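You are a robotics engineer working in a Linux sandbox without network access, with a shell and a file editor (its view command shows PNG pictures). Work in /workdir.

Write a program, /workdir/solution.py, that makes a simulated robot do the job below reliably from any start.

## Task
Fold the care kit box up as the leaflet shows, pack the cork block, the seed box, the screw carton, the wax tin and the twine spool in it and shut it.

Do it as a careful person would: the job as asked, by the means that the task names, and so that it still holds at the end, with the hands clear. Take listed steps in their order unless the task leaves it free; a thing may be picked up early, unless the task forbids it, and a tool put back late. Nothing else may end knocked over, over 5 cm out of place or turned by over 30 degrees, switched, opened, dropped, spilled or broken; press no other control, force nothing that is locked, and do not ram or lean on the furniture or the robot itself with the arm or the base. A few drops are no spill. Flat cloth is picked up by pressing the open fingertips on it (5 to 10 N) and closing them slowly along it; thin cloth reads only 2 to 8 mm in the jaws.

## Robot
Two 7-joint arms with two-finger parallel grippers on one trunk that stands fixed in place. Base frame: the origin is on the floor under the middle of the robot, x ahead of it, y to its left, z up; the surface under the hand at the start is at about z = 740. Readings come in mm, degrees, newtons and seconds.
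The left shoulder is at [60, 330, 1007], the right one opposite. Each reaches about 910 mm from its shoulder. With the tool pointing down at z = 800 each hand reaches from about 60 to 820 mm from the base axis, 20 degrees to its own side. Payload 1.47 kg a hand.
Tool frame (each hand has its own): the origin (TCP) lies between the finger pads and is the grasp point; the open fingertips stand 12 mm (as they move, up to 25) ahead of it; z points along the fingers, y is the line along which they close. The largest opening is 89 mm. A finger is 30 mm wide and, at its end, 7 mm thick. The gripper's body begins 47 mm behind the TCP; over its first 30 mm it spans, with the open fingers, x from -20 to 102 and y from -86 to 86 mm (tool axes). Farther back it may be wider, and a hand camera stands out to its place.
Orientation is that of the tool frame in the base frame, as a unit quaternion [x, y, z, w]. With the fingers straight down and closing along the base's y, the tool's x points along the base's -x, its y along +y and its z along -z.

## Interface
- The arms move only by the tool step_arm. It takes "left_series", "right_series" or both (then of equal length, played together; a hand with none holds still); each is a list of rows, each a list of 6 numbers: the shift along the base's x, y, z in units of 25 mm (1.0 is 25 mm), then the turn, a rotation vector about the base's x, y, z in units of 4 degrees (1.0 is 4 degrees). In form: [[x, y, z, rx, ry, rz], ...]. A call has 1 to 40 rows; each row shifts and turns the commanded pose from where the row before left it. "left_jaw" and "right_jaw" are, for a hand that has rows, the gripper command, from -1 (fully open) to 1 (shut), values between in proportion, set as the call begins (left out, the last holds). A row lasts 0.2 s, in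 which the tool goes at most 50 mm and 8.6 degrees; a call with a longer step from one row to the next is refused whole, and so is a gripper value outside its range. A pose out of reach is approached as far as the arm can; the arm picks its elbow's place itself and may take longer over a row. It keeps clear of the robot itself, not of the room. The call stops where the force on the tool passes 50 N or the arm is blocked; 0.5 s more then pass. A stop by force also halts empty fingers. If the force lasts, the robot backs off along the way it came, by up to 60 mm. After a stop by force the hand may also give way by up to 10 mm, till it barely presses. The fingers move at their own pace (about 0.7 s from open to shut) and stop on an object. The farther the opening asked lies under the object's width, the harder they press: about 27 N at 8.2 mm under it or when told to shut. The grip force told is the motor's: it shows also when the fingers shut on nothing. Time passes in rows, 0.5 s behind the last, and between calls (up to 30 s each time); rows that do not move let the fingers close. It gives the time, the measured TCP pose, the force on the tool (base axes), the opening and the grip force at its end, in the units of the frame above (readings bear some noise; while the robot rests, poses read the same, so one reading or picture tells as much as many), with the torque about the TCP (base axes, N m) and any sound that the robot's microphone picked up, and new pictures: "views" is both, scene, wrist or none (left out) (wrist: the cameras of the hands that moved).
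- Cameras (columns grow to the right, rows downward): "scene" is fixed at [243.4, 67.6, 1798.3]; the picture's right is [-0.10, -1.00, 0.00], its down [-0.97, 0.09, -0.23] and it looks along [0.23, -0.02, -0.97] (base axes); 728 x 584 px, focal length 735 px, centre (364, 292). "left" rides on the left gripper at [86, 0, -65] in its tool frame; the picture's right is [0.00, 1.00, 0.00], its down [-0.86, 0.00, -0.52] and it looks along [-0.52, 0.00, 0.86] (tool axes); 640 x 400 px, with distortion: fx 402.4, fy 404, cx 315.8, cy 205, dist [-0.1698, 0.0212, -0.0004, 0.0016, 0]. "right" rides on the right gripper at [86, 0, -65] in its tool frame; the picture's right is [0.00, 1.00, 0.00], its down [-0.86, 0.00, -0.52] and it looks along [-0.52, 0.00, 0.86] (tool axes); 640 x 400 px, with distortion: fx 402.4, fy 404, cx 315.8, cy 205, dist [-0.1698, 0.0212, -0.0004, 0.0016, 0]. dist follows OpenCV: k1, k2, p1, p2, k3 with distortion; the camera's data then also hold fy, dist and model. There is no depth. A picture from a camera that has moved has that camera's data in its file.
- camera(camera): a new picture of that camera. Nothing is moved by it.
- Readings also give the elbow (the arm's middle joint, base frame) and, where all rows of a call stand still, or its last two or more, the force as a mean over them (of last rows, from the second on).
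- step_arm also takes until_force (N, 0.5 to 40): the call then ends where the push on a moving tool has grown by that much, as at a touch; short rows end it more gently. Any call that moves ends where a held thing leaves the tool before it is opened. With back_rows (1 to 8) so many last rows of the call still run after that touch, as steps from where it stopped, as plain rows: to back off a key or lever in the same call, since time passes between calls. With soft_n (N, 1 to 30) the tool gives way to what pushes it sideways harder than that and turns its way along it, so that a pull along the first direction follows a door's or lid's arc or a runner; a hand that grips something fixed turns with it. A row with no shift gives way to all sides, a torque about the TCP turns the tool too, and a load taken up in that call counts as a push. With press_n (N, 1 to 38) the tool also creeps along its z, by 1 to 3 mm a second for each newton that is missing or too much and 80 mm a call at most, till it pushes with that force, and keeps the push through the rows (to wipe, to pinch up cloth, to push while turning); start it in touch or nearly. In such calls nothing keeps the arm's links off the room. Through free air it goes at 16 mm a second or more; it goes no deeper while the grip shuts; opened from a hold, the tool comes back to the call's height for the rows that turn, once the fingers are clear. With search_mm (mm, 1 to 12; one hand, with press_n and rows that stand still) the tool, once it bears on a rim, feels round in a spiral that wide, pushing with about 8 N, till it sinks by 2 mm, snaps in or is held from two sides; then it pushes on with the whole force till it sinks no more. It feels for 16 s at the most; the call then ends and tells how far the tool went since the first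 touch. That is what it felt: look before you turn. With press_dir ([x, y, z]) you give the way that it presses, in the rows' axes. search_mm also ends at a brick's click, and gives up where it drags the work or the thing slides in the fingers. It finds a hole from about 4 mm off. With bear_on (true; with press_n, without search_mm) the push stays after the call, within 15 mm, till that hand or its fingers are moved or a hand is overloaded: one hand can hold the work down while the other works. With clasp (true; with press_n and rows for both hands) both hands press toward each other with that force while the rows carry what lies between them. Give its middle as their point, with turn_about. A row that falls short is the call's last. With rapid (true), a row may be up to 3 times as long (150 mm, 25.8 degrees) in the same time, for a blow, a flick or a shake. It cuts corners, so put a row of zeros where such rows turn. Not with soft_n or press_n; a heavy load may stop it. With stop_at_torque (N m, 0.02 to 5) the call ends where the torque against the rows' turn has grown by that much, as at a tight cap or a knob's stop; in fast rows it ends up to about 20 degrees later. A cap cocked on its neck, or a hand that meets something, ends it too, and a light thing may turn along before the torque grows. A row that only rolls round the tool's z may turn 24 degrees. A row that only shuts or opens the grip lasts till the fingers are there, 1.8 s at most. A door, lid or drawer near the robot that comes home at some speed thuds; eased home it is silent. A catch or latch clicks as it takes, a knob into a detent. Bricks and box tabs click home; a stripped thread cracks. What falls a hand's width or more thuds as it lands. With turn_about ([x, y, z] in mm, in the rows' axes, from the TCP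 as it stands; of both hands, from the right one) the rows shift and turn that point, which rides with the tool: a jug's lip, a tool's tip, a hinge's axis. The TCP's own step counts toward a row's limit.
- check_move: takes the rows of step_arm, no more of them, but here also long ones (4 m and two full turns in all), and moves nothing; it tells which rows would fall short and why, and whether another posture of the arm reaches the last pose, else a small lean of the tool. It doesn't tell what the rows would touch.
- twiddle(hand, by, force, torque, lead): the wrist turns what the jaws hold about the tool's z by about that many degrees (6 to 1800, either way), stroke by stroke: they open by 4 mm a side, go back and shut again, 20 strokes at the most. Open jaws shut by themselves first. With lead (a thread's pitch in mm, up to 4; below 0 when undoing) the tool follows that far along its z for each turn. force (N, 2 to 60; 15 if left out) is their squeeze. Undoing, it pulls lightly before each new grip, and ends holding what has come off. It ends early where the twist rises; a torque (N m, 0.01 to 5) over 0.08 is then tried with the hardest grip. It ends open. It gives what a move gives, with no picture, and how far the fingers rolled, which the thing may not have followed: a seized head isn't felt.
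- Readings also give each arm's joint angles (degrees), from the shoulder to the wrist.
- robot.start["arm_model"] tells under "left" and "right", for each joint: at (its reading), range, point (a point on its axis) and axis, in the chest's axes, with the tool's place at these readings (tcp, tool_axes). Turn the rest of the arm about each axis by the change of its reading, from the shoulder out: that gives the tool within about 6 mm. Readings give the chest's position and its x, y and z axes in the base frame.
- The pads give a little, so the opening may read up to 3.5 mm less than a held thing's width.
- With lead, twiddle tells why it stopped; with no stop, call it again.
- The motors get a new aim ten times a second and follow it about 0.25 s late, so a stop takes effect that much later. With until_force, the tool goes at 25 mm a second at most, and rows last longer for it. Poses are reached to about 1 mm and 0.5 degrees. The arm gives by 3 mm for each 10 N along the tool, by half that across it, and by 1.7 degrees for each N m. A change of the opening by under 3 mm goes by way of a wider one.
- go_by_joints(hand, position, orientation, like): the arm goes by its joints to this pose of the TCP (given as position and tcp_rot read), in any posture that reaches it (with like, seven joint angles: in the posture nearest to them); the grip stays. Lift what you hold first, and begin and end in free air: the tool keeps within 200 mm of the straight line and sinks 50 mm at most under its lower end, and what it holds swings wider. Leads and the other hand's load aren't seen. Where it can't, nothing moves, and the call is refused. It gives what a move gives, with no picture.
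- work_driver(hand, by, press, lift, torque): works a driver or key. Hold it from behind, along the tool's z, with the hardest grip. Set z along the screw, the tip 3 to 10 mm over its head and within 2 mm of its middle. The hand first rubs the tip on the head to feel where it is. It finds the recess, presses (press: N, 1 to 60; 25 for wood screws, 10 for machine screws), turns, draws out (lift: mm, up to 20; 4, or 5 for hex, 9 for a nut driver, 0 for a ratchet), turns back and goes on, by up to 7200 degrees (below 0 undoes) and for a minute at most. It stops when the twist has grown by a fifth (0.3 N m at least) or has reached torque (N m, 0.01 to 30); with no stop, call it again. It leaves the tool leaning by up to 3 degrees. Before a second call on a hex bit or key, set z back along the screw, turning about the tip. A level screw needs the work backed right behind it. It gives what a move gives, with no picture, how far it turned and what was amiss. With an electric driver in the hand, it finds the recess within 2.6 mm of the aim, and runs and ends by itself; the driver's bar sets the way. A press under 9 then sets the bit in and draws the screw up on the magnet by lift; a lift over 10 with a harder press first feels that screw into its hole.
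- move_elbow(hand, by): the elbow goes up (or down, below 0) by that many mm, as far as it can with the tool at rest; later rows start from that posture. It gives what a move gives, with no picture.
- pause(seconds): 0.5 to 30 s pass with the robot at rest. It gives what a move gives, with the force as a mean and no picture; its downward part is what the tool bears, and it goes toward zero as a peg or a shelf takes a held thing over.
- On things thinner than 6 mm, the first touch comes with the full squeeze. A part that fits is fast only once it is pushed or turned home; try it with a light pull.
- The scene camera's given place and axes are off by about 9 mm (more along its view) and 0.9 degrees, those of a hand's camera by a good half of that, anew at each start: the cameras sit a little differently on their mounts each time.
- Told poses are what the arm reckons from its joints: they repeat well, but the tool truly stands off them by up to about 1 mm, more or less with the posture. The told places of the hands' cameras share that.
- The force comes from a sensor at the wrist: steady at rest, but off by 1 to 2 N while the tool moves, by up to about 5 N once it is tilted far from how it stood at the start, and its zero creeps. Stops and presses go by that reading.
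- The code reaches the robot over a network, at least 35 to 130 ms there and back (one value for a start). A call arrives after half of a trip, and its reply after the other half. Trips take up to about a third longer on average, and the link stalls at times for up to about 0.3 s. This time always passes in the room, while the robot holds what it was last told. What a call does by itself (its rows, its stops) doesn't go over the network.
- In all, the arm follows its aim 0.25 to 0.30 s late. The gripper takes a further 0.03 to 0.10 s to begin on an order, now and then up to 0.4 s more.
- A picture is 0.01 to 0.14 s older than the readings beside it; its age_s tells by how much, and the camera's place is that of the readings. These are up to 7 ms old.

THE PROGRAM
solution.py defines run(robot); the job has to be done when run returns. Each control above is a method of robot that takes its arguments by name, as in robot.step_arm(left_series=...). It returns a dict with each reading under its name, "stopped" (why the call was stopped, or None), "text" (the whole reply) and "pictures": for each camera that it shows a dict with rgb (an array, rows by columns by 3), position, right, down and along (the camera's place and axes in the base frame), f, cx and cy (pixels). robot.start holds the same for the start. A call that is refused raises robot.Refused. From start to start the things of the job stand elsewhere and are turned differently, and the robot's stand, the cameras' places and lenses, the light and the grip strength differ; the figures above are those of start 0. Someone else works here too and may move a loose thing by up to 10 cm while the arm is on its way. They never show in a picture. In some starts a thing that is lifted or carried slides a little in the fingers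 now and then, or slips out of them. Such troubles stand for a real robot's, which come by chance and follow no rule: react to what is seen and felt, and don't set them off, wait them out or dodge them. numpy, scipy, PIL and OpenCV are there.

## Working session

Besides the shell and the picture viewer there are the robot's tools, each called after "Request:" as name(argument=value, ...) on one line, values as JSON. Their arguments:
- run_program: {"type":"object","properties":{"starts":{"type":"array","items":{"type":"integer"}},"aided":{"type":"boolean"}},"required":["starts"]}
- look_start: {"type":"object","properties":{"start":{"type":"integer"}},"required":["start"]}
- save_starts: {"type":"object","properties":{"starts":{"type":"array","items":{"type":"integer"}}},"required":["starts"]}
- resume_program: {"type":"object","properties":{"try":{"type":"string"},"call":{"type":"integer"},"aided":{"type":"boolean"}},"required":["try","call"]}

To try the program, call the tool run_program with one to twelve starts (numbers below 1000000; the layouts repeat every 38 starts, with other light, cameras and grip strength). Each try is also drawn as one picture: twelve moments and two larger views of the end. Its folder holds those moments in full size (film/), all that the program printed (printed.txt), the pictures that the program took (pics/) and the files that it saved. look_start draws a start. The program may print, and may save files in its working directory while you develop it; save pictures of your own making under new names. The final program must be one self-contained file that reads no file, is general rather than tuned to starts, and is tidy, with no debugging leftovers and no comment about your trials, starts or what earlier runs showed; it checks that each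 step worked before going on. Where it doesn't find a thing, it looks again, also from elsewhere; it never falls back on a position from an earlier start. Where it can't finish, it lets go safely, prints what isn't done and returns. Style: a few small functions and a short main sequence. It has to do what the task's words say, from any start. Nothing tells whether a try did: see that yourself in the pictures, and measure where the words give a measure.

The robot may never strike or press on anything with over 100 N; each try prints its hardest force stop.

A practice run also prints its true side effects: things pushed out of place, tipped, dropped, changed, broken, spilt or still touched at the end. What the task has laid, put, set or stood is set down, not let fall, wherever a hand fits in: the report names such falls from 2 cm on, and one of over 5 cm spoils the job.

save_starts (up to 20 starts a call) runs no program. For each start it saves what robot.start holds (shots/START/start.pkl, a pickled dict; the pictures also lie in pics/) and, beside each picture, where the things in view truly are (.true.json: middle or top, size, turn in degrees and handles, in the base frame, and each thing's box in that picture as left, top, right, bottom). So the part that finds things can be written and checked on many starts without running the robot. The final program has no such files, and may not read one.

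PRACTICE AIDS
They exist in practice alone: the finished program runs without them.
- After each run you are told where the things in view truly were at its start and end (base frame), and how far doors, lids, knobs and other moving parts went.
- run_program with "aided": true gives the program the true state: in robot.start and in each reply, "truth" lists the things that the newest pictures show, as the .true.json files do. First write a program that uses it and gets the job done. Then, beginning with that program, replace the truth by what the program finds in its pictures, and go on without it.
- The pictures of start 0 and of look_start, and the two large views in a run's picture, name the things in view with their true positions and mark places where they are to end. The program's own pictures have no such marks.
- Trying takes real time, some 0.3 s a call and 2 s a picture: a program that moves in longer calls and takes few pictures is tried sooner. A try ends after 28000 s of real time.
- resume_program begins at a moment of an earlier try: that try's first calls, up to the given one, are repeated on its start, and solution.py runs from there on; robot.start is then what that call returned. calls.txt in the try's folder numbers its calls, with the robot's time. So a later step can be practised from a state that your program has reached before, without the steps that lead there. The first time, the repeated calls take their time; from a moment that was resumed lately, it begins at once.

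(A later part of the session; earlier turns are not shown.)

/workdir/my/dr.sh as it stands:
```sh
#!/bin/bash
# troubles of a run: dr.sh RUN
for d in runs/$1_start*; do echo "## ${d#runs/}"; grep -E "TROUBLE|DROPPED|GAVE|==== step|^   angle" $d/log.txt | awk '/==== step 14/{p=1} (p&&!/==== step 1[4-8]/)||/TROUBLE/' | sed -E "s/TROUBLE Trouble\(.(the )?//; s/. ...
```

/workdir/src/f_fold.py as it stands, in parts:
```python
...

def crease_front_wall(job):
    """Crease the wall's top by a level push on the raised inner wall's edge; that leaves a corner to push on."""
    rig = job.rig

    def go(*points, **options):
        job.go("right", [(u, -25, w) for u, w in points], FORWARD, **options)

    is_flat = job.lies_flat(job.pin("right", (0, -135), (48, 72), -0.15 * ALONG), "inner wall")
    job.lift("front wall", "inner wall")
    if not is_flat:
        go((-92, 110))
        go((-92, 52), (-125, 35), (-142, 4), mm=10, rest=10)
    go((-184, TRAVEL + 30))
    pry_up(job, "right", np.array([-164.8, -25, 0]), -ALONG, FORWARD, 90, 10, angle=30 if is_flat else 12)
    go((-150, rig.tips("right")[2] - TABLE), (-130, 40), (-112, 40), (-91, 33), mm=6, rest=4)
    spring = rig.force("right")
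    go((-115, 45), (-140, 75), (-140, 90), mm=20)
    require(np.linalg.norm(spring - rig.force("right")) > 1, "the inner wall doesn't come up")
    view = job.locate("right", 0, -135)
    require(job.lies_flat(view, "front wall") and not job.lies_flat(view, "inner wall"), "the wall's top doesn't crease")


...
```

```bash
cd /workdir; my/dr.sh 075 | cut -c1-400; for s in 53 46 62; do echo "### $s"; sed -n '/==== step 6/,/==== step 7/p' runs/075_start$s/log.txt | grep -vE "recognise|pin<|bear_on|locate<confirm<pin R" | sed -E 's/ (lbe|rbe|lfe|rfe|ls|rs)=[0-9]+//g; s/ g0.0//; s/crease_front_wall/c/g' | cut -c1-130 | head -36; done
```

```text
## 075_start46
inner wall doesn't come up (crease_front_wall);wall's top doesn't crease (crease_front_wall);wall's top doesn't crease (crease_front_wall);wall's top doesn't crease (crease_front_wall);wall's top doesn't crease (crease_front_wall);wall's top doesn't crease (crease_front_wall);wall's top doesn't crease (crease_front_wall);wall's top doesn't crease (crease_front_wall);
## 075_start47
inner wall doesn't come up (crease_front_wall);SHUT@411; angle 95;
## 075_start51
is not to be seen (look_for);is not to be seen (look_for);is not to be seen (look_for);is not to be seen (look_for);is not to be seen (look_for);is not to be seen (look_for);is not to be seen (look_for);is not to be seen (look_for);
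## 075_start53
inner wall doesn't come up (crease_front_wall);wall's top doesn't crease (crease_front_wall);wall's top doesn't crease (crease_front_wall);wall's top doesn't crease (crease_front_wall);wall's top doesn't crease (crease_front_wall);wall's top doesn't crease (crease_front_wall);wall's top doesn't crease (crease_front_wall);wall's top doesn't crease (crease_front_wall);
## 075_start57
inner wall doesn't come up (crease_front_wall);is not in the hand (require_held);SHUT@416; angle 92;
## 075_start62
stopped in row 9 (left hand): the arm was blocked; the commanded pose is now the measured ;stopped in row 9 (left hand): the arm was blocked; the commanded pose is now the measured ;stopped in row 9 (left hand): the arm was blocked; the commanded pose is now the measured ;stopped in row 9 (left hand): the arm was blocked; the commanded pose is now the measured ;stopped in row 9 (left hand): the ar
## 075_start65
inner wall doesn't come up (crease_front_wall);SHUT@402; angle 92;
## 075_start87
inner wall doesn't come up (crease_front_wall);SHUT@415; angle 93;
### 53
==== step 6 creasing the front wall after call 116 t 205.3 11:54:11
120 look<locate<confirm PIC right box 495.0 -139.0 -2.0
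124 look<locate<confirm PIC right box 495.0 -139.0 -2.0
   shows True 17/17
125 t219 c R [-183.8  -26.    96.4] F[ 0.1 -0.2  0.3]
DROPPED crease crease steep -> 
126 t220 pry_up<pry_up<c R [-183.8  -24.3   18.5] F[0.1 0.2 0.4]
127 t222 pry_up<pry_up<c R [-184.1  -25.1   -7. ] F[0.1 0.  0.5]
128 t226 press<pry_up<pry_up R [-158.6  -25.6   53.2] F[0.1 0.3 0.1]
129 t230 c R [-91.7 -25.   32.7] F[-0.1 -0.1  0.2]
130 t233 c R [-139.4  -24.7   89.6] F[ 0.  -0.1  0.2]
TROUBLE Trouble("the inner wall doesn't come up") c
131 t235 let_go<let_go R [-139.4  -24.6  195.9] F[-0.1  0.2  0. ]
132 t236 ease_off<let_go<let_go L [46.3 73.3  2.8] F[-0.5  0.2  2.2]
133 t239 let_go<let_go L [ 45.8  72.6 195.8] F[-0.8 -0.2  0. ]
136 look<locate<confirm PIC right box 495.0 -139.0 -1.0 fw=4
140 look<locate<confirm PIC right box 495.0 -139.0 -1.0 fw=4
   shows False 5/17
141 t252 c R [-91.7 -24.7 108.4] F[0.4 0.  0.1]
142 t257 c R [-141.8  -26.     4.8] F[ 0.1 -0.2  0.3]
143 t258 c R [-183.7  -25.6   95.4] F[ 0.5 -0.2  0. ]
144 t260 pry_up<pry_up<c R [-184.   -24.8   18.3] F[ 0.4 -0.1  0.3]
145 t262 pry_up<pry_up<c R [-183.9  -24.2   -6.7] F[0.1 0.1 0.3]
146 t266 press<pry_up<pry_up R [-173.   -26.9    9.8] F[-8.1 -3.6  1.5]
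147 t271 c R [-86.2 -22.6  34.6] F[-3.6  0.4  1.8]
148 t273 c R [-139.   -25.1   89.8] F[ 0.2  0.3 -0.2]
149 t276 locate<c R [   0.2 -134.7  146.7] F[0.4 0.1 0.4]
150 look<locate<c PIC right box 508.0 -138.0 3.0 fw=34
   shows False 2/5
TROUBLE Trouble("the wall's top doesn't crease") c
151 t278 let_go<let_go R [ -23.8 -135.   195.7] F[ 0.1  0.1 -0.1]
152 t279 ease_off<let_go<let_go L [38.1 68.8  3.3] F[-0.9  1.   2.1]
153 t281 let_go<let_go L [ 44.9  73.4 195.5] F[-0.7  0.1 -0.3]
156 look<locate<confirm PIC right box 503.0 -141.0 3.0 fw=34
160 look<locate<confirm PIC right box 503.0 -141.0 3.0 fw=34
   shows False 0/17
### 46
==== step 6 creasing the front wall after call 114 t 204.1 11:53:23
118 look<locate<confirm PIC right box 484.0 -235.0 0.0
122 look<locate<confirm PIC right box 484.0 -235.0 0.0
   shows True 17/17
123 t218 c R [-183.7  -23.7   96.3] F[-0.1  0.1 -0.2]
DROPPED crease crease steep -> 
124 t220 pry_up<pry_up<c R [-183.8  -26.    17.6] F[-0.1  0.4 -0.2]
125 t222 pry_up<pry_up<c R [-183.1  -24.4   -6.5] F[-0.4  0.  -0.1]
126 t226 press<pry_up<pry_up R [-161.3  -24.2   52.7] F[-0.2 -0.1 -0.3]
127 t230 c R [-91.3 -26.1  33.1] F[-0.2  0.1  0. ]
128 t232 c R [-139.2  -24.7   89.5] F[-0.2  0.2 -0.5]
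TROUBLE Trouble("the inner wall doesn't come up") c
129 t234 let_go<let_go R [-140.   -24.4  195.9] F[-0.5  0.  -0.5]
130 t236 ease_off<let_go<let_go L [45.5 73.5  2.9] F[0.2 0.6 3.5]
131 t238 let_go<let_go L [ 44.2  74.1 192.4] F[ 0.   0.3 -0.2]
134 look<locate<confirm PIC right box 484.0 -235.0 0.0 fw=5
138 look<locate<confirm PIC right box 484.0 -235.0 0.0 fw=5
   shows False 4/17
139 t252 c R [-92.3 -24.7 109.5] F[-0.5 -0.1  0. ]
140 t258 c R [-141.3  -24.9    4.4] F[-0.6  0.1  0.5]
141 t259 c R [-183.6  -24.5   95.2] F[-0.2  0.1 -0.5]
142 t260 pry_up<pry_up<c R [-184.3  -25.2   18. ] F[-0.4  0.4  0.1]
143 t262 pry_up<pry_up<c R [-184.5  -25.3   -7.1] F[-0.4  0.4  0.2]
144 t266 press<pry_up<pry_up R [-176.3  -26.7   10.2] F[-7.6 -3.4  1. ]
145 t272 c R [-87.4 -23.9  35.1] F[-4.1 -0.1  1.5]
146 t273 c R [-139.   -25.4   90.2] F[ 0.   0.1 -0.3]
147 t276 locate<c R [  -0.2 -134.9  144.6] F[-0.4  0.   0. ]
148 look<locate<c PIC right box 497.0 -233.0 4.0 fw=36 wt=9
   shows False 1/5
TROUBLE Trouble("the wall's top doesn't crease") c
149 t279 let_go<let_go R [ -20.7 -136.9  195. ] F[-0.1  0.3 -0.1]
150 t280 ease_off<let_go<let_go L [38.5 68.7  3. ] F[0.9 2.  4.8]
151 t283 let_go<let_go L [ 42.8  73.8 191.5] F[-0.2  0.1 -0.3]
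154 look<locate<confirm PIC right box 491.0 -237.0 4.0 fw=35 wt=9
158 look<locate<confirm PIC right box 491.0 -237.0 4.0 fw=35 wt=9
   shows False 1/17
### 62
==== step 6 creasing the front wall after call 114 t 199.2 11:53:19
118 look<locate<confirm PIC right box 491.0 -256.0 3.0
121 t211 let_go<let_go R [  -0.2 -134.7  195.7] F[ 0.2 -0.4 -0.3]
122 t214 let_go<let_go L [ 47.6  73.4 195.1] F[-0.1  0.  -0.2]
125 look<locate<confirm PIC right box 491.0 -256.0 3.0
128 t222 let_go<let_go R [   0.1 -135.5  196.1] F[ 0.2 -0.3 -0.2]
129 t225 let_go<let_go L [ 46.5  73.4 195.3] F[-0.  -0.3  0.2]
132 look<locate<confirm PIC right box 491.0 -256.0 3.0
135 t234 let_go<let_go R [   0.5 -135.2  195.9] F[ 0.5 -0.4 -0.3]
136 t236 let_go<let_go L [ 47.   73.4 194. ] F[-0.1 -0.5 -1.2]
139 look<locate<confirm PIC right box 490.0 -255.0 3.0
143 look<locate<confirm PIC right box 490.0 -255.0 3.0
   shows True 17/17
144 t248 c R [-183.9  -25.4   95.4] F[ 0.3 -0.2  0.2]
145 t249 pry_up<pry_up<c R [-183.3  -24.2   18.3] F[ 0.3 -0.4  0.1]
146 t252 pry_up<pry_up<c R [-183.9  -25.4   -7.2] F[ 0.2 -0.5  0.1]
147 t256 press<pry_up<pry_up R [-166.1  -26.3   36.4] F[-7.  -3.4  1. ]
148 t260 c R [-86.1 -24.   35.2] F[-0.5 -0.6  2.4]
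149 t262 c R [-139.4  -25.2   88.6] F[ 0.3 -0.5  0. ]
150 t266 locate<c R [  -0.9 -134.7  146.9] F[ 0.1 -0.3  0.1]
151 look<locate<c PIC right box 491.0 -256.0 3.0 fw=2
   shows True 5/5
   shows False 3/17
==== step 7 locking the front wall after call 151 t 265.8 11:55:32
```

```bash
cd /workdir; sed -n '/==== step 14/,$p' runs/075_start51/log.txt | grep -E "spot wax|spot twine|PIC|look_for|====|TROUB" | sed -E 's/ (lbe|rbe|lfe|rfe|ls|rs)=[0-9]+//g' | cut -c1-150 | head -70
```

```text
==== step 14 packing the cork block after call 314 t 566.9 12:04:55
323 look<locate<slide_tray PIC right box 493.0 -141.0 0.0 rlw=89 wt=85 llw=88
326 look<locate<confirm PIC right box 493.0 -141.0 0.0 rlw=89 wt=85 llw=88
328 t596 look_for<aim<pack L [-64.5 289.8 228.6] F[-0.2 -0.   0.3] g88.4
329 look<look_for<aim PIC left box 493.0 -141.0 0.0 rlw=89 wt=85
   spot wax tin False q0.00 err False floor 12.0 shape 0 true [658.0, 306.0, 763.0] 0
   spot twine spool False q0.00 err False floor 12.0 shape 0 true [567.0, 336.0, 767.0] 0
330 t598 look_for<aim<pack L [-56.1 411.1 229.6] F[-0.1  0.3  0.4] g88.4
331 look<look_for<aim PIC left box 493.0 -141.0 0.0 rlw=89 wt=85 l=8 bw=39
   spot wax tin False q0.00 err False floor 12.0 shape 0 true [658.0, 306.0, 763.0] 0
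   spot twine spool True q0.73 err [-0.5 -2.   0. ] floor 12.0 shape 0 true [567.0, 336.0, 767.0] 0
335 look<aim<pack PIC left box 493.0 -141.0 0.0 rlw=89 llw=88
347 look<confirm_packed<pack PIC left box 493.0 -141.0 0.0 wt=85 iw=94 fw=89 bw=39 rlw=89
==== step 15 packing the seed box after call 347 t 640.0 12:06:31
350 look<locate<confirm PIC right box 493.0 -141.0 0.0 rlw=89 wt=85 llw=88
354 look<aim<pack PIC left box 493.0 -141.0 0.0 llw=88 rlw=89
366 look<confirm_packed<pack PIC left box 493.0 -141.0 0.0 wt=85 iw=94 fw=89
==== step 16 packing the screw carton after call 366 t 670.4 12:07:15
369 look<locate<confirm PIC right box 493.0 -141.0 0.0 rlw=89 wt=85 llw=88
373 look<aim<pack PIC left box 493.0 -141.0 0.0 rlw=89 llw=88
386 look<confirm_packed<pack PIC left box 493.0 -141.0 0.0 wt=85 iw=94 fw=89 bw=39
==== step 17 packing the wax tin after call 386 t 707.7 12:07:57
389 look<locate<confirm PIC right box 493.0 -141.0 0.0 rlw=89 wt=85 llw=88
391 t716 look_for<aim<pack L [-63.8 291.2 229.4] F[ 0.  -0.4  0.3] g88.4
392 look<look_for<aim PIC left box 493.0 -141.0 0.0 rlw=89 wt=85
   spot wax tin False q0.00 err False floor 12.0 shape 0 true [658.0, 306.0, 763.0] 0
   spot twine spool False q0.73 err False floor 12.0 shape 0 true [567.0, 336.0, 767.0] 0
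393 t718 look_for<aim<pack L [-53.9 409.9 230. ] F[-0.3 -0.2  0.4] g88.4
394 look<look_for<aim PIC left box 493.0 -141.0 0.0 rlw=89 wt=85 l=8 bw=39
   spot wax tin False q0.00 err False floor 12.0 shape 0 true [658.0, 306.0, 763.0] 0
   spot twine spool False q0.73 err False floor 12.0 shape 0 true [567.0, 336.0, 767.0] 0
395 t721 look_for<aim<pack L [-44.   40.3 230.5] F[-0.1 -0.   0.7] g88.4
396 look<look_for<aim PIC left box 493.0 -141.0 0.0 wt=85 rlw=89 iw=94 fw=89
   spot wax tin False q0.00 err False floor 12.0 shape 0 true [658.0, 306.0, 763.0] 0
   spot twine spool False q0.73 err False floor 12.0 shape 0 true [567.0, 336.0, 767.0] 0
397 t725 look_for<aim<pack L [ 25.3 241.2 229.7] F[-0.2  0.3  0.2] g88.4
398 look<look_for<aim PIC left box 493.0 -141.0 0.0 rlw=89 llw=88
   spot wax tin False q0.00 err False floor 12.0 shape 0 true [658.0, 306.0, 763.0] 0
   spot twine spool False q0.73 err False floor 12.0 shape 0 true [567.0, 336.0, 767.0] 0
399 t731 look_for<aim<pack L [ 25.5 240.6 230.1] F[0.  0.  0.5] g88.4
400 look<look_for<aim PIC left box 493.0 -141.0 0.0 rlw=89 llw=88
   spot wax tin False q0.00 err False floor 12.0 shape 0 true [658.0, 306.0, 763.0] 0
   spot twine spool False q0.73 err False floor 12.0 shape 0 true [567.0, 336.0, 767.0] 0
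TROUBLE Trouble('the wax tin is not to be seen') look_for<aim<pack
405 look<locate<confirm PIC right box 493.0 -141.0 0.0 rlw=89 wt=85 llw=88
407 t749 look_for<aim<pack L [-65.  290.9 228.8] F[-0.1 -0.1  0.4] g88.4
408 look<look_for<aim PIC left box 493.0 -141.0 0.0 rlw=89 wt=85
   spot wax tin False q0.00 err False floor 12.0 shape 0 true [658.0, 306.0, 763.0] 0
   spot twine spool False q0.73 err False floor 12.0 shape 0 true [567.0, 336.0, 767.0] 0
409 t751 look_for<aim<pack L [-54.9 411.7 230. ] F[0.2 0.3 0.5] g88.4
410 look<look_for<aim PIC left box 493.0 -141.0 0.0 rlw=89 wt=85 l=8 bw=39
   spot wax tin False q0.00 err False floor 12.0 shape 0 true [658.0, 306.0, 763.0] 0
   spot twine spool False q0.73 err False floor 12.0 shape 0 true [567.0, 336.0, 767.0] 0
411 t754 look_for<aim<pack L [-43.9  39.8 230.3] F[ 0.8 -0.3  0.7] g88.4
412 look<look_for<aim PIC left box 493.0 -141.0 0.0 wt=85 rlw=89 iw=94 fw=89
   spot wax tin False q0.00 err False floor 12.0 shape 0 true [658.0, 306.0, 763.0] 0
   spot twine spool False q0.73 err False floor 12.0 shape 0 true [567.0, 336.0, 767.0] 0
413 t758 look_for<aim<pack L [ 25.1 241.8 230.8] F[-0.1 -0.3  0.4] g88.4
414 look<look_for<aim PIC left box 493.0 -141.0 0.0 rlw=89 llw=88
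   spot wax tin False q0.00 err False floor 12.0 shape 0 true [658.0, 306.0, 763.0] 0
   spot twine spool False q0.73 err False floor 12.0 shape 0 true [567.0, 336.0, 767.0] 0
415 t764 look_for<aim<pack L [ 24.8 241.5 229.9] F[-0.1 -0.2  0.2] g88.4
416 look<look_for<aim PIC left box 493.0 -141.0 0.0 rlw=89 llw=88
   spot wax tin False q0.00 err False floor 12.0 shape 0 true [658.0, 306.0, 763.0] 0
   spot twine spool False q0.73 err False floor 12.0 shape 0 true [567.0, 336.0, 767.0] 0
TROUBLE Trouble('the wax tin is not to be seen') look_for<aim<pack
421 look<locate<confirm PIC right box 493.0 -141.0 0.0 rlw=89 wt=85 llw=88
423 t779 look_for<aim<pack L [-67.  291.1 228.8] F[-0.1 -0.   0.4] g88.4
424 look<look_for<aim PIC left box 493.0 -141.0 0.0 rlw=89 wt=85
   spot wax tin False q0.00 err False floor 12.0 shape 0 true [658.0, 306.0, 763.0] 0
```

```bash
cd /workdir; ls; ls src my; wc -l src/*.py; cat my/build.sh
```

```text
my
pics
runs
shots
solution.py
src
start0
my:
a.png
b.png
brief.sh
build.sh
cam.py
close_ok.py
dr.sh
e1.py
g1.py
g2.py
g3.py
gr.py
gs.py
hook.py
lib.py
maps.py
off.py
pk.sh
rs.py
s1.png
s2.png
sheet.py
src_048
src_053
src_057
src_058
src_062
src_067
src_073
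sub.py
x_after.py
x_base.py
x_crease.py
x_drop.py
x_lid.py
x_prop.py
x_roll.py
x_slide.py
xl.sh

src:
a_rig.py
b_view.py
c_model.py
d_ground.py
e_job.py
f_fold.py
g_goods.py
h_pack.py
i_shut.py
  274 src/a_rig.py
  187 src/b_view.py
   52 src/c_model.py
   70 src/d_ground.py
  166 src/e_job.py
  285 src/f_fold.py
  157 src/g_goods.py
  195 src/h_pack.py
  132 src/i_shut.py
 1518 total
#!/bin/bash
# usage: build.sh "dict(...)" (dev) or build.sh (final)
cd /workdir; cat src/*.py > solution.py
if [ -n "$1" ]; then echo "DEV = $1" >> solution.py; cat my/hook.py >> solution.py; [ -n "$2" ] && cat $2 >> solution.py; fi
python3 -m pyflakes solution.py 2>/dev/null; python3 -c "exec(open('/workdir/solution.py').read().replace('open(\"log.txt\"','open(\"/tmp/log.txt\"').replace('open(\"pics.jsonl\"','open(\"/tmp/pics.jsonl\"'))"; wc -l solution.py
```

```bash
cd /workdir; cat src/a_rig.py src/b_view.py src/c_model.py
```

```text
"""Fold the care kit box, pack the five goods in it and shut it.

Lengths are in mm, angles in degrees. In the box's frame u runs from the middle
of its base toward the lid, v to the left and w up from the table.
"""
import re
from functools import partial

import cv2
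import numpy as np
from scipy.optimize import least_squares
from scipy.spatial.transform import Rotation

TABLE = 740.0
CARD = 2.7
TIP = 24.5            # shut fingertips, ahead of the TCP
HALF_FINGER = 15.0
WRIST = 240.0         # wrist, behind the TCP
REACH = 700.0         # wrist, from the shoulder
GIVE = 0.95           # of an arm that bears on the table, for each newton
ALONG, ACROSS, UP = np.eye(3)
SIDE = {"left": 1, "right": -1}
OTHER = {"left": "right", "right": "left"}
SLID_OUT = "left the tool"
SHOULDER = {"left": np.array([60.0, 330.0, 1007.0]), "right": np.array([60.0, -330.0, 1007.0])}


class Trouble(Exception):
    """A step of the job could not be done."""


def require(condition, complaint):
    if not condition:
        raise Trouble(complaint)


# ---------------------------------------------------------------- geometry

def unit(vector):
    return np.asarray(vector, float) / np.linalg.norm(vector)


def turn(axis, angle):
    return Rotation.from_rotvec(unit(axis) * np.radians(angle)).as_matrix()


def heading(angle):
    return turn(UP, angle)[:, 0]


def bearing(vector):
    return np.degrees(np.arctan2(vector[1], vector[0]))


def wrap(angle, period=360):
    return (angle + period / 2) % period - period / 2


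def down(azimuth):
    """Tool axes with the fingers straight down and the camera toward this azimuth."""
    return turn(UP, azimuth) @ np.diag([1.0, -1.0, -1.0])


def outward(hand):
    return down(90 * SIDE[hand])


def tip_ahead(gap):
    """How far the fingertips stand ahead of the TCP at this opening."""
    return 25 - 13 * ((gap - 12) / 77) ** 2


class Frame:
    """A place and a heading on the table."""

    def __init__(self, x, y, yaw=0.0):
        self.x, self.y, self.yaw = x, y, yaw
        self.origin = np.array([x, y, TABLE])
        self.axes = turn(UP, yaw)

    def point(self, local):
        return self.origin + np.asarray(local, float) @ self.axes.T

    def local(self, point):
        return (np.asarray(point, float) - self.origin) @ self.axes

    def is_near(self, other, mm, degrees):
        return np.linalg.norm(self.origin - other.origin) < mm and abs(wrap(self.yaw - other.yaw)) < degrees

    def tips(self, local, tool):
        """The pose that has the middle of the shut fingertips at this point."""
        return self.point(local - TIP * tool[:, 2]), self.axes @ tool

    def nose(self, local, tool, ahead=TIP):
        """The pose that has the fingertips' edge that faces away from the camera at this point."""
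        return self.point(local - ahead * tool[:, 2] + HALF_FINGER * tool[:, 0]), self.axes @ tool

    def pad(self, local, tool, gap):
        """The pose that has the tip of the pad that is nearer to the robot at this point."""
        across = tool[:, 1] * np.sign(tool[0, 1])
        return self.point(local - tip_ahead(gap) * tool[:, 2] + gap / 2 * across), self.axes @ tool


ROOM = Frame(0.0, 0.0)


def roll(hand, position, tool):
    """The camera's azimuth, counted from the way that the arm points."""
    return wrap(bearing(tool[:, 0]) - bearing(position - SHOULDER[hand]))


def within_reach(hand, position, tool):
    """Lean the tool about its fingertips as little as the arm's reach needs."""
    tips = position + TIP * tool[:, 2]
    axis = np.cross(UP, SHOULDER[hand] - position)
    for lean in range(26):
        leaned = turn(axis, lean) @ tool
        if np.linalg.norm(tips - (TIP + WRIST) * leaned[:, 2] - SHOULDER[hand]) <= REACH:
            break
    return tips - TIP * leaned[:, 2], leaned


def row(shift, spin=(0, 0, 0)):
    return [*(np.asarray(shift, float) / 25), *(np.asarray(spin, float) / 4)]


STILL = row((0, 0, 0))


# ---------------------------------------------------------------- the robot

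class Rig:
    """The robot, its latest readings and what is known of its hand cameras."""

    def __init__(self, robot):
        self.robot = robot
        self.now = robot.start
        self.mounts = {hand: np.zeros(6) for hand in SIDE}
        self.bearing = {}

    def call(self, control, **arguments):
        self.now = getattr(self.robot, control)(**arguments)
        return self.now["stopped"]

    def pose(self, hand):
        tool = Rotation.from_quat(self.now[hand + "_tcp_rot"]).as_matrix()
        return np.array(self.now[hand + "_position"], float), tool

    def tips(self, hand):
        position, tool = self.pose(hand)
        return position + TIP * tool[:, 2]

    def force(self, hand):
        return np.array(self.now[hand + "_contact_force"], float)

    def gap(self, hand):
        return self.now[hand + "_finger_gap"]

    def wound(self, hand):
        """The wrist's roll as it stands, which may be over half a turn."""
        joint = SIDE[hand] * self.now[hand + "_joint angles"][6]
        return joint + wrap(roll(hand, *self.pose(hand)) - joint)

    def raise_elbow(self, hand):
        """Put the elbow back up if rolling the wrist has swung it out."""
        if abs(self.now[hand + "_joint angles"][2]) > 35:
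            self.call("move_elbow", hand=hand, by=150)

    def look(self, hand):
        self.raise_elbow(hand)
        view = View(self.robot.camera(camera=hand)["pictures"][hand], hand, self.mounts[hand])
        view.hide_fingers(*self.pose(hand), self.gap(hand))
        return view

    def settle(self, hand, position, tool):
        """Go by the joints to a pose, with the elbow up and the wrist unwound."""
        side = SIDE[hand]
        like = [-side * bearing(position - SHOULDER[hand]), 15, 0, 110, 0, 60, side * roll(hand, position, tool)]
        self.call("go_by_joints", hand=hand, position=position.tolist(),
                  orientation=Rotation.from_matrix(tool).as_quat().tolist(), like=[float(a) for a in like])

    def rows(self, paths, mm, degrees):
        """Rows that take each hand through its poses, the hands keeping in step."""
        at = {hand: self.pose(hand) for hand in paths}
        rows = {hand: [] for hand in paths}
        for k in range(max(map(len, paths.values()))):
            legs = {}
            for hand, path in paths.items():
                goal = within_reach(hand, *path[min(k, len(path) - 1)])
                spin = Rotation.from_matrix(goal[1] @ at[hand][1].T).as_rotvec()
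                legs[hand] = goal[0] - at[hand][0], np.degrees(spin)
                at[hand] = goal
            count = 1 + int(max(max(np.linalg.norm(shift) / mm, np.linalg.norm(spin) / degrees)
                                for shift, spin in legs.values()))
            for hand, (shift, spin) in legs.items():
                rows[hand] += [row(shift / count, spin / count)] * count
        return rows

    def play(self, rows, gap=None, per_call=40, **options):
        """Play the rows; tell why they were stopped, if they were."""
        for first in range(0, len(next(iter(rows.values()))), per_call):
            arguments = {hand + "_series": series[first:first + per_call] for hand, series in rows.items()}
            if gap is not None and first == 0:
                arguments.update({hand + "_jaw": float(np.clip(1 - gap / 44.5, -1, 1)) for hand in rows})
            stopped = self.call("step_arm", **arguments, **options)
            if stopped:
                return stopped
        return None

    def attempt(self, paths, mm=40, degrees=8, gap=None, rest=0, **options):
        """Move along the paths; tell why their end was not reached, if it wasn't."""
        self.ease_off(*paths)
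        rows = self.rows(paths, mm, degrees)
        stopped = self.play({hand: series + [STILL] * rest for hand, series in rows.items()}, gap, **options)
        short = max(np.linalg.norm(self.pose(hand)[0] - within_reach(hand, *path[-1])[0]) for hand, path in paths.items())
        return stopped or ("the place is out of reach" if "out of reach" in self.now["text"] and short > 6 else None)

    def move(self, paths, **options):
        """Move along the paths to their end, also when card slides out of the fingers on the way."""
        for _ in range(4):
            stopped = self.attempt(paths, **options)
            if not stopped or SLID_OUT not in stopped:
                break
            for hand, push in self.bearing.items():
                if self.force(hand)[2] < np.linalg.norm(push) / 2:
                    self.bear_on(hand, push)
            paths = {hand: path[np.argmin([np.linalg.norm(pose[0] - self.pose(hand)[0]) for pose in path]):]
                     for hand, path in paths.items()}
        require(not stopped, stopped)

    def lifted(self, hand, height):
        """The hand's pose, raised until its fingertips are at least this high."""
        position, tool = self.pose(hand)
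        return position + UP * max(0, TABLE + height - self.tips(hand)[2]), tool

    def shifted(self, hand, position):
        """The hand's pose at another place, with the wrist's roll kept."""
        start, tool = self.pose(hand)
        return position, turn(UP, bearing(position - SHOULDER[hand]) - bearing(start - SHOULDER[hand])) @ tool

    def swing(self, hand, position, tool, clear=0):
        """A path up to a clear height and over to a pose, the wrist rolling the way that its joint allows."""
        start, now = self.lifted(hand, clear)
        change = roll(hand, position, tool) - self.wound(hand)
        shares = (0, 1 / 3, 2 / 3) if abs(change) > 120 else (0,)
        return {hand: [(start + (position - start) * share, turn(UP, change * share) @ now) for share in shares]
                + [(position, tool)]}

    def grip(self, hand, gap):
        self.play({hand: [STILL] * 4}, gap)
        return self.gap(hand)

    def press(self, hand, newtons, direction, rows, **options):
        """Play the rows while pressing, also on from where card slides out of the fingers."""
        for _ in range(4):
            stopped = self.play({hand: rows}, press_n=newtons, press_dir=unit(direction).tolist(), **options)
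            if not stopped or SLID_OUT not in stopped:
                break
            rows = rows[int(re.search(r"\d+", stopped).group()) - 1:]
        require(not stopped, stopped)

    def bear_on(self, hand, push):
        """Push with this force and keep pushing while the other hand works."""
        newtons = float(np.linalg.norm(push))
        self.press(hand, newtons, push, [STILL] * 9, bear_on=True)
        self.bearing[hand] = push
        require(self.force(hand)[2] > newtons / 2 and abs(self.tips(hand)[2] - TABLE) < 10,
                "the %s hand doesn't hold the box down" % hand)

    def ease_off(self, *hands):
        """Take a lasting push back the way it was put on, so that the fingers don't drag the card."""
        for hand in hands:
            if hand in self.bearing:
                self.play({hand: [row(-GIVE * self.bearing.pop(hand) / 3)] * 3})


# ---------------------------------------------------------------- pictures

class View:
    """A hand camera's picture; mount corrects the camera's place and axes, in its own axes."""

    def __init__(self, picture, hand, mount):
        self.picture, self.hand = picture, hand
        self.rgb = np.array(picture["rgb"], np.float32)
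        self.place(mount)

    def place(self, mount):
        told = np.column_stack([self.picture[axis] for axis in ("right", "down", "along")])
        self.position = self.picture["position"] + told @ mount[:3]
        self.axes = told @ Rotation.from_rotvec(np.radians(mount[3:])).as_matrix()

    def pixels(self, points):
        seen = (points - self.position) @ self.axes
        depth = np.maximum(seen[..., 2], 1.0)
        x, y = seen[..., 0] / depth, seen[..., 1] / depth
        k1, k2, p1, p2, k3 = self.picture["dist"]
        r = np.minimum(x * x + y * y, 1.6)
        bend = 1 + r * (k1 + r * (k2 + r * k3))
        column = x * bend + 2 * p1 * x * y + p2 * (r + 2 * x * x)
        line = y * bend + 2 * p2 * x * y + p1 * (r + 2 * y * y)
        return np.stack([self.picture["cx"] + self.picture["f"] * column,
                         self.picture["cy"] + self.picture["fy"] * line], -1)

    def hide_fingers(self, position, tool, gap):
        for side in (-1, 1):
            for wide, thick, end in ((18, 10, tip_ahead(gap) + 2), (10, 17, tip_ahead(gap) - 7)):
                corners = np.array([(x, side * y, z) for x in (-wide, wide) for y in (gap / 2 - 3, gap / 2 + thick)
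                                    for z in (-25, end)])
                outline = cv2.convexHull(self.pixels(position + corners @ tool.T).astype(np.int32))
                cv2.fillConvexPoly(self.rgb, outline, (np.nan,) * 3)

    def colours(self, points, blur=0.7):
        """The colours at a 2-D array of points; NaN where the picture doesn't show them."""
        pixels = np.clip(self.pixels(points), -50, 5000).astype(np.float32)
        smooth = cv2.GaussianBlur(self.rgb, (0, 0), blur)
        return cv2.remap(smooth, pixels, None, cv2.INTER_LINEAR, borderValue=(np.nan,) * 3)

    def brightness(self, points, blur=0.7):
        return self.colours(points, blur).mean(-1) + 10


def tint(colours):
    """Warmth, greenness and lightness, on a log scale."""
    red, green, blue = np.moveaxis(np.log(colours + 5), -1, 0)
    return np.stack([red - blue, green - (red + blue) / 2, (red + green + blue) / 3], -1)


def grid(xs, ys, height):
    return np.stack(np.broadcast_arrays(xs[:, None], ys[None, :], TABLE + height), -1)


# ---------------------------------------------------------------- finding outlines

# Card is lighter than the table, and yellower than the floor.
CARD_SHADES = np.array([(1 / 3, 1 / 3, 1 / 3), (0.7, 0.7, -0.9), (1, 0, -1)]).T


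def edge_points(lines, height=CARD, spacing=7):
    """Rows of point and normal along lines (u0, v0, u1, v1) that have the brighter side on their left."""
    rows = []
    for u0, v0, u1, v1 in lines:
        count = max(1, round(np.hypot(u1 - u0, v1 - v0) / spacing))
        for share in (np.arange(count) + 0.5) / count:
            rows.append([u0 + share * (u1 - u0), v0 + share * (v1 - v0), height, *unit([v1 - v0, u0 - u1, 0])])
    return np.array(rows)


def on_side(hand, edges):
    """Edges on the left of the box, or their twins on the right."""
    return edges * np.tile([1, SIDE[hand], 1], 2)


def both_sides(edges):
    return np.vstack([on_side(hand, edges) for hand in SIDE])


def slopes(views, xs, ys, height):
    """How clearly the level plane at this height gets brighter along x and along y."""
    total, count = 0.0, 0.0
    for view in views:
        colours = view.colours(grid(xs, ys, height), blur=0.7 * (xs[1] - xs[0]))
        light = np.log(np.maximum(colours @ CARD_SHADES[:, 1], 0) + 10)
        slope = np.array(np.gradient(light))
        slope /= np.hypot(*slope) + 0.08
        total, count = total + np.nan_to_num(slope), count + np.isfinite(slope)
    return (total / np.maximum(count, 1)).astype(np.float32)


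def search(views, edges, around, span, yaws, step):
    """The frame, within span of a place, in which the pictures show these edges best."""
    inner = int(span / step)
    outer = inner + int(np.hypot(edges[:, 0], edges[:, 1]).max() / step) + 2
    offsets = step * np.arange(-outer, outer + 1)
    maps = {w: slopes(views, around.x + offsets, around.y + offsets, w) for w in set(edges[:, 2])}
    best, size = (-np.inf, None), 2 * inner + 1
    for yaw in yaws:
        axes = turn(UP, yaw)
        cells = np.round(edges[:, :3] @ axes.T / step).astype(int) + outer - inner
        score = np.zeros((size, size), np.float32)
        for (i, j, _), (nx, ny, _), w in zip(cells, (edges[:, 3:] @ axes.T).tolist(), edges[:, 2]):
            score -= nx * maps[w][0, i:i + size, j:j + size] + ny * maps[w][1, i:i + size, j:j + size]
        i, j = np.unravel_index(score.argmax(), score.shape)
        if score[i, j] > best[0]:
            best = score[i, j], Frame(around.x + (i - inner) * step, around.y + (j - inner) * step, yaw)
    return best[1]


def trace(view, edges, frame, window):
    """For each edge point: how far along its normal the edge shows (NaN if it doesn't), and if it is in sight."""
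    steps = np.arange(-window - 1.5, window + 1.6, 0.25)
    lines = edges[:, None, :3] + steps[:, None] * edges[:, None, 3:]
    along = np.cross(edges[:, None, 3:], UP)
    colours = np.mean([view.colours(frame.point(lines + shift * along)) for shift in (-2.4, -1.2, 0, 1.2, 2.4)], 0)
    in_sight = np.isfinite(colours).all((1, 2))
    shades = np.maximum(np.nan_to_num(colours) @ CARD_SHADES, 0) + 12
    inside, outside = shades[:, :-12], shades[:, 12:]
    peak = (inside - outside + shades[:, 4:-8] - shades[:, 8:-4]).max(-1).argmax(1)
    clear = (inside / outside).max(-1)[np.arange(len(peak)), peak] > 1.1
    found = in_sight & clear & (peak > 0) & (peak < inside.shape[1] - 1)
    return np.where(found, steps[peak + 6], np.nan), in_sight & (shades[..., 0].max(1) > 55)


def refine(views, edges, frame, mounts=None, windows=(4, 2.5)):
    """Fit the frame to the traced edges; with mounts given, fit the cameras' mounts as well."""
    hands = list(mounts or ())
    for window in windows:
        marks = []
        for view in views:
            offset = trace(view, edges, frame, window)[0]
            model, offset = edges[np.isfinite(offset)], offset[np.isfinite(offset), None]
            spots = model[:, :3] + offset * model[:, 3:]
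            pixels = view.pixels(frame.point(spots))
            along = view.pixels(frame.point(spots + np.cross(model[:, 3:], UP))) - pixels
            across = along[:, ::-1] * [1, -1] / np.linalg.norm(along, axis=1, keepdims=True)
            marks.append((view, model[:, :3], pixels, across))

        def misfit(values):
            for k, hand in enumerate(hands):
                for view in views:
                    if view.hand == hand:
                        view.place(values[3 + 6 * k:9 + 6 * k])
            moved = Frame(*values[:3])
            errors = [((view.pixels(moved.point(points)) - pixels) * across).sum(1)
                      for view, points, pixels, across in marks]
            return np.concatenate(errors + [(values - first) * inertia])

        first = np.concatenate([[frame.x, frame.y, frame.yaw]] + [mounts[hand] for hand in hands])
        inertia = np.repeat([0.05] + [0.3, 1] * len(hands), 3)
        values = least_squares(misfit, first, loss="cauchy", f_scale=window / 3, x_scale="jac").x
        misfit(values)
        frame = Frame(*values[:3])
        for k, hand in enumerate(hands):
            mounts[hand] = values[3 + 6 * k:9 + 6 * k]
    return frame


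def agreement(views, edges, frame):
    """The share of the edge points in sight that lie on an edge, in the direction where it is least."""
    matched, seen = np.zeros(2), np.zeros(2)
    for view in views:
        offset, in_sight = trace(view, edges, frame, 3.5)
        matched += (edges[np.abs(np.nan_to_num(offset, nan=9)) < 1.8, 3:5] ** 2).sum(0)
        seen += (edges[in_sight, 3:5] ** 2).sum(0)
    return (matched / np.maximum(seen, 8)).min()


def shows(view, edges, frame, within=3):
    """Whether the picture shows most of these edges."""
    return np.mean(np.abs(np.nan_to_num(trace(view, edges, frame, within + 1)[0], nan=99)) < within) > 0.5


def fold_angle(view, frame, hinge, out, up, spots, least, sign=1):
    """How far a panel is folded from out toward up: where its edge, swung through the picture, meets a step in light.

    The spots on its edge are given as lengths along the hinge and away from it. With no step, the least angle is told.
    """
    angles = np.arange(least - 2, 120)
    arc = np.outer(np.cos(np.radians(angles)), out) + np.outer(np.sin(np.radians(angles)), up)
    light = view.brightness(frame.point([hinge + along * np.cross(out, up) + away * arc for along, away in spots]))
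    steps = sign * np.nan_to_num(light[:, 4:] - light[:, :-4]).mean(0)
    return angles[2 + steps.argmax()] if steps.max() > 14 else least


# ---------------------------------------------------------------- the box

# The left half of each panel's cut edge while it lies flat.
CUTS = {
    "flap": edge_points([(290.6, 0, 290.6, 79), (287.9, 81.7, 256.8, 92.2)]),
    "wing": edge_points([(247.6, 101.7, 236.7, 129.6), (231.7, 132.2, 162.7, 132.2),
                         (158.8, 130.4, 146.7, 124), (146.7, 124, 134.2, 115.1)]),
    "back wall": edge_points([(115, 101.7, 78, 101.7)]),
    "front wall": edge_points([(-78, 101.7, -115, 101.7)]),
    "back ear": edge_points([(121.9, 116, 121.9, 132), (117.3, 135.2, 101.1, 143.2), (97, 142.9, 72, 142.9)]),
    "side": edge_points([(69, 145, -69, 145)]),
    "front ear": edge_points([(-73, 142.9, -104, 142.9), (-108.1, 142.1, -124.1, 134.1), (-126.4, 132, -126.4, 107)]),
    "inner wall": edge_points([(-129.3, 98.7, -163.3, 96.2), (-164.8, 95, -164.8, 76),
                               (-167.8, 70, -167.8, 42), (-164.8, 36, -164.8, 0)]),
    "slot": edge_points([(-65, 73, -65, 40), (-69.4, 40, -69.4, 73)]),
}
BEHIND_EARS = ("front wall", "back wall")
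BLANK = both_sides(np.vstack([cut for panel, cut in CUTS.items() if panel not in BEHIND_EARS]))
BREADTH = (-168, -127, -126, 120, 238, 256, 291), (100, 102, 147, 147, 135, 96, 84)
# What the left camera sees of the folded tray: the front wall's top, and the near side's top and foot.
WALL_TOP = edge_points([(-75.4, 90, -75.4, -90), (-68.1, -90, -68.1, 90)], height=46, spacing=14)
WALL_MIDDLE = WALL_TOP[np.abs(WALL_TOP[:, 1]) < 45]
TRAY = np.vstack([WALL_TOP, edge_points([(62, 103, -60, 103)], height=44.8),
                  edge_points([(62, 101.5, -60, 101.5)], height=0, spacing=12)])
BACK_HINGE = np.array([74, 0, CARD / 2])
FLAP_HINGE = np.array([256, 0, CARD / 2])
WALL, LID, FLAP = 43.3, 138.7, 35.0


def slant(angle):
    """The direction that rises from u toward w by this angle."""
    return np.array([np.cos(np.radians(angle)), 0, np.sin(np.radians(angle))])


def on_lid(angle, along):
    """The point this far along the lid's outer face, the lid folded by this angle on an upright back wall."""
    return BACK_HINGE + WALL * slant(90.5) + along * slant(90.5 + angle) + CARD / 2 * slant(0.5 + angle)


def flanks(*lines):
    """Points along lines on the left of the box, and their twins on the right."""
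    return both_sides(edge_points(lines, height=0))[:, :3]


WALLS = flanks((-70, 0, -70, 102), (-70, 102, 70, 102), (70, 102, 70, 60))

# What the box and the hands need of the table at each stage.
TRAY_ROOM = np.vstack([BLANK[:, :3], flanks((20, 178, -20, 178))])
LID_ROOM = flanks((-76, 110, 130, 110), (130, 132, 290, 132), (180, 166, 216, 166), (290, 50, 420, 50))
PACKING_ROOM = flanks((-76, 112, 80, 112), (90, 150, 215, 150), (215, 60, 360, 60))
```

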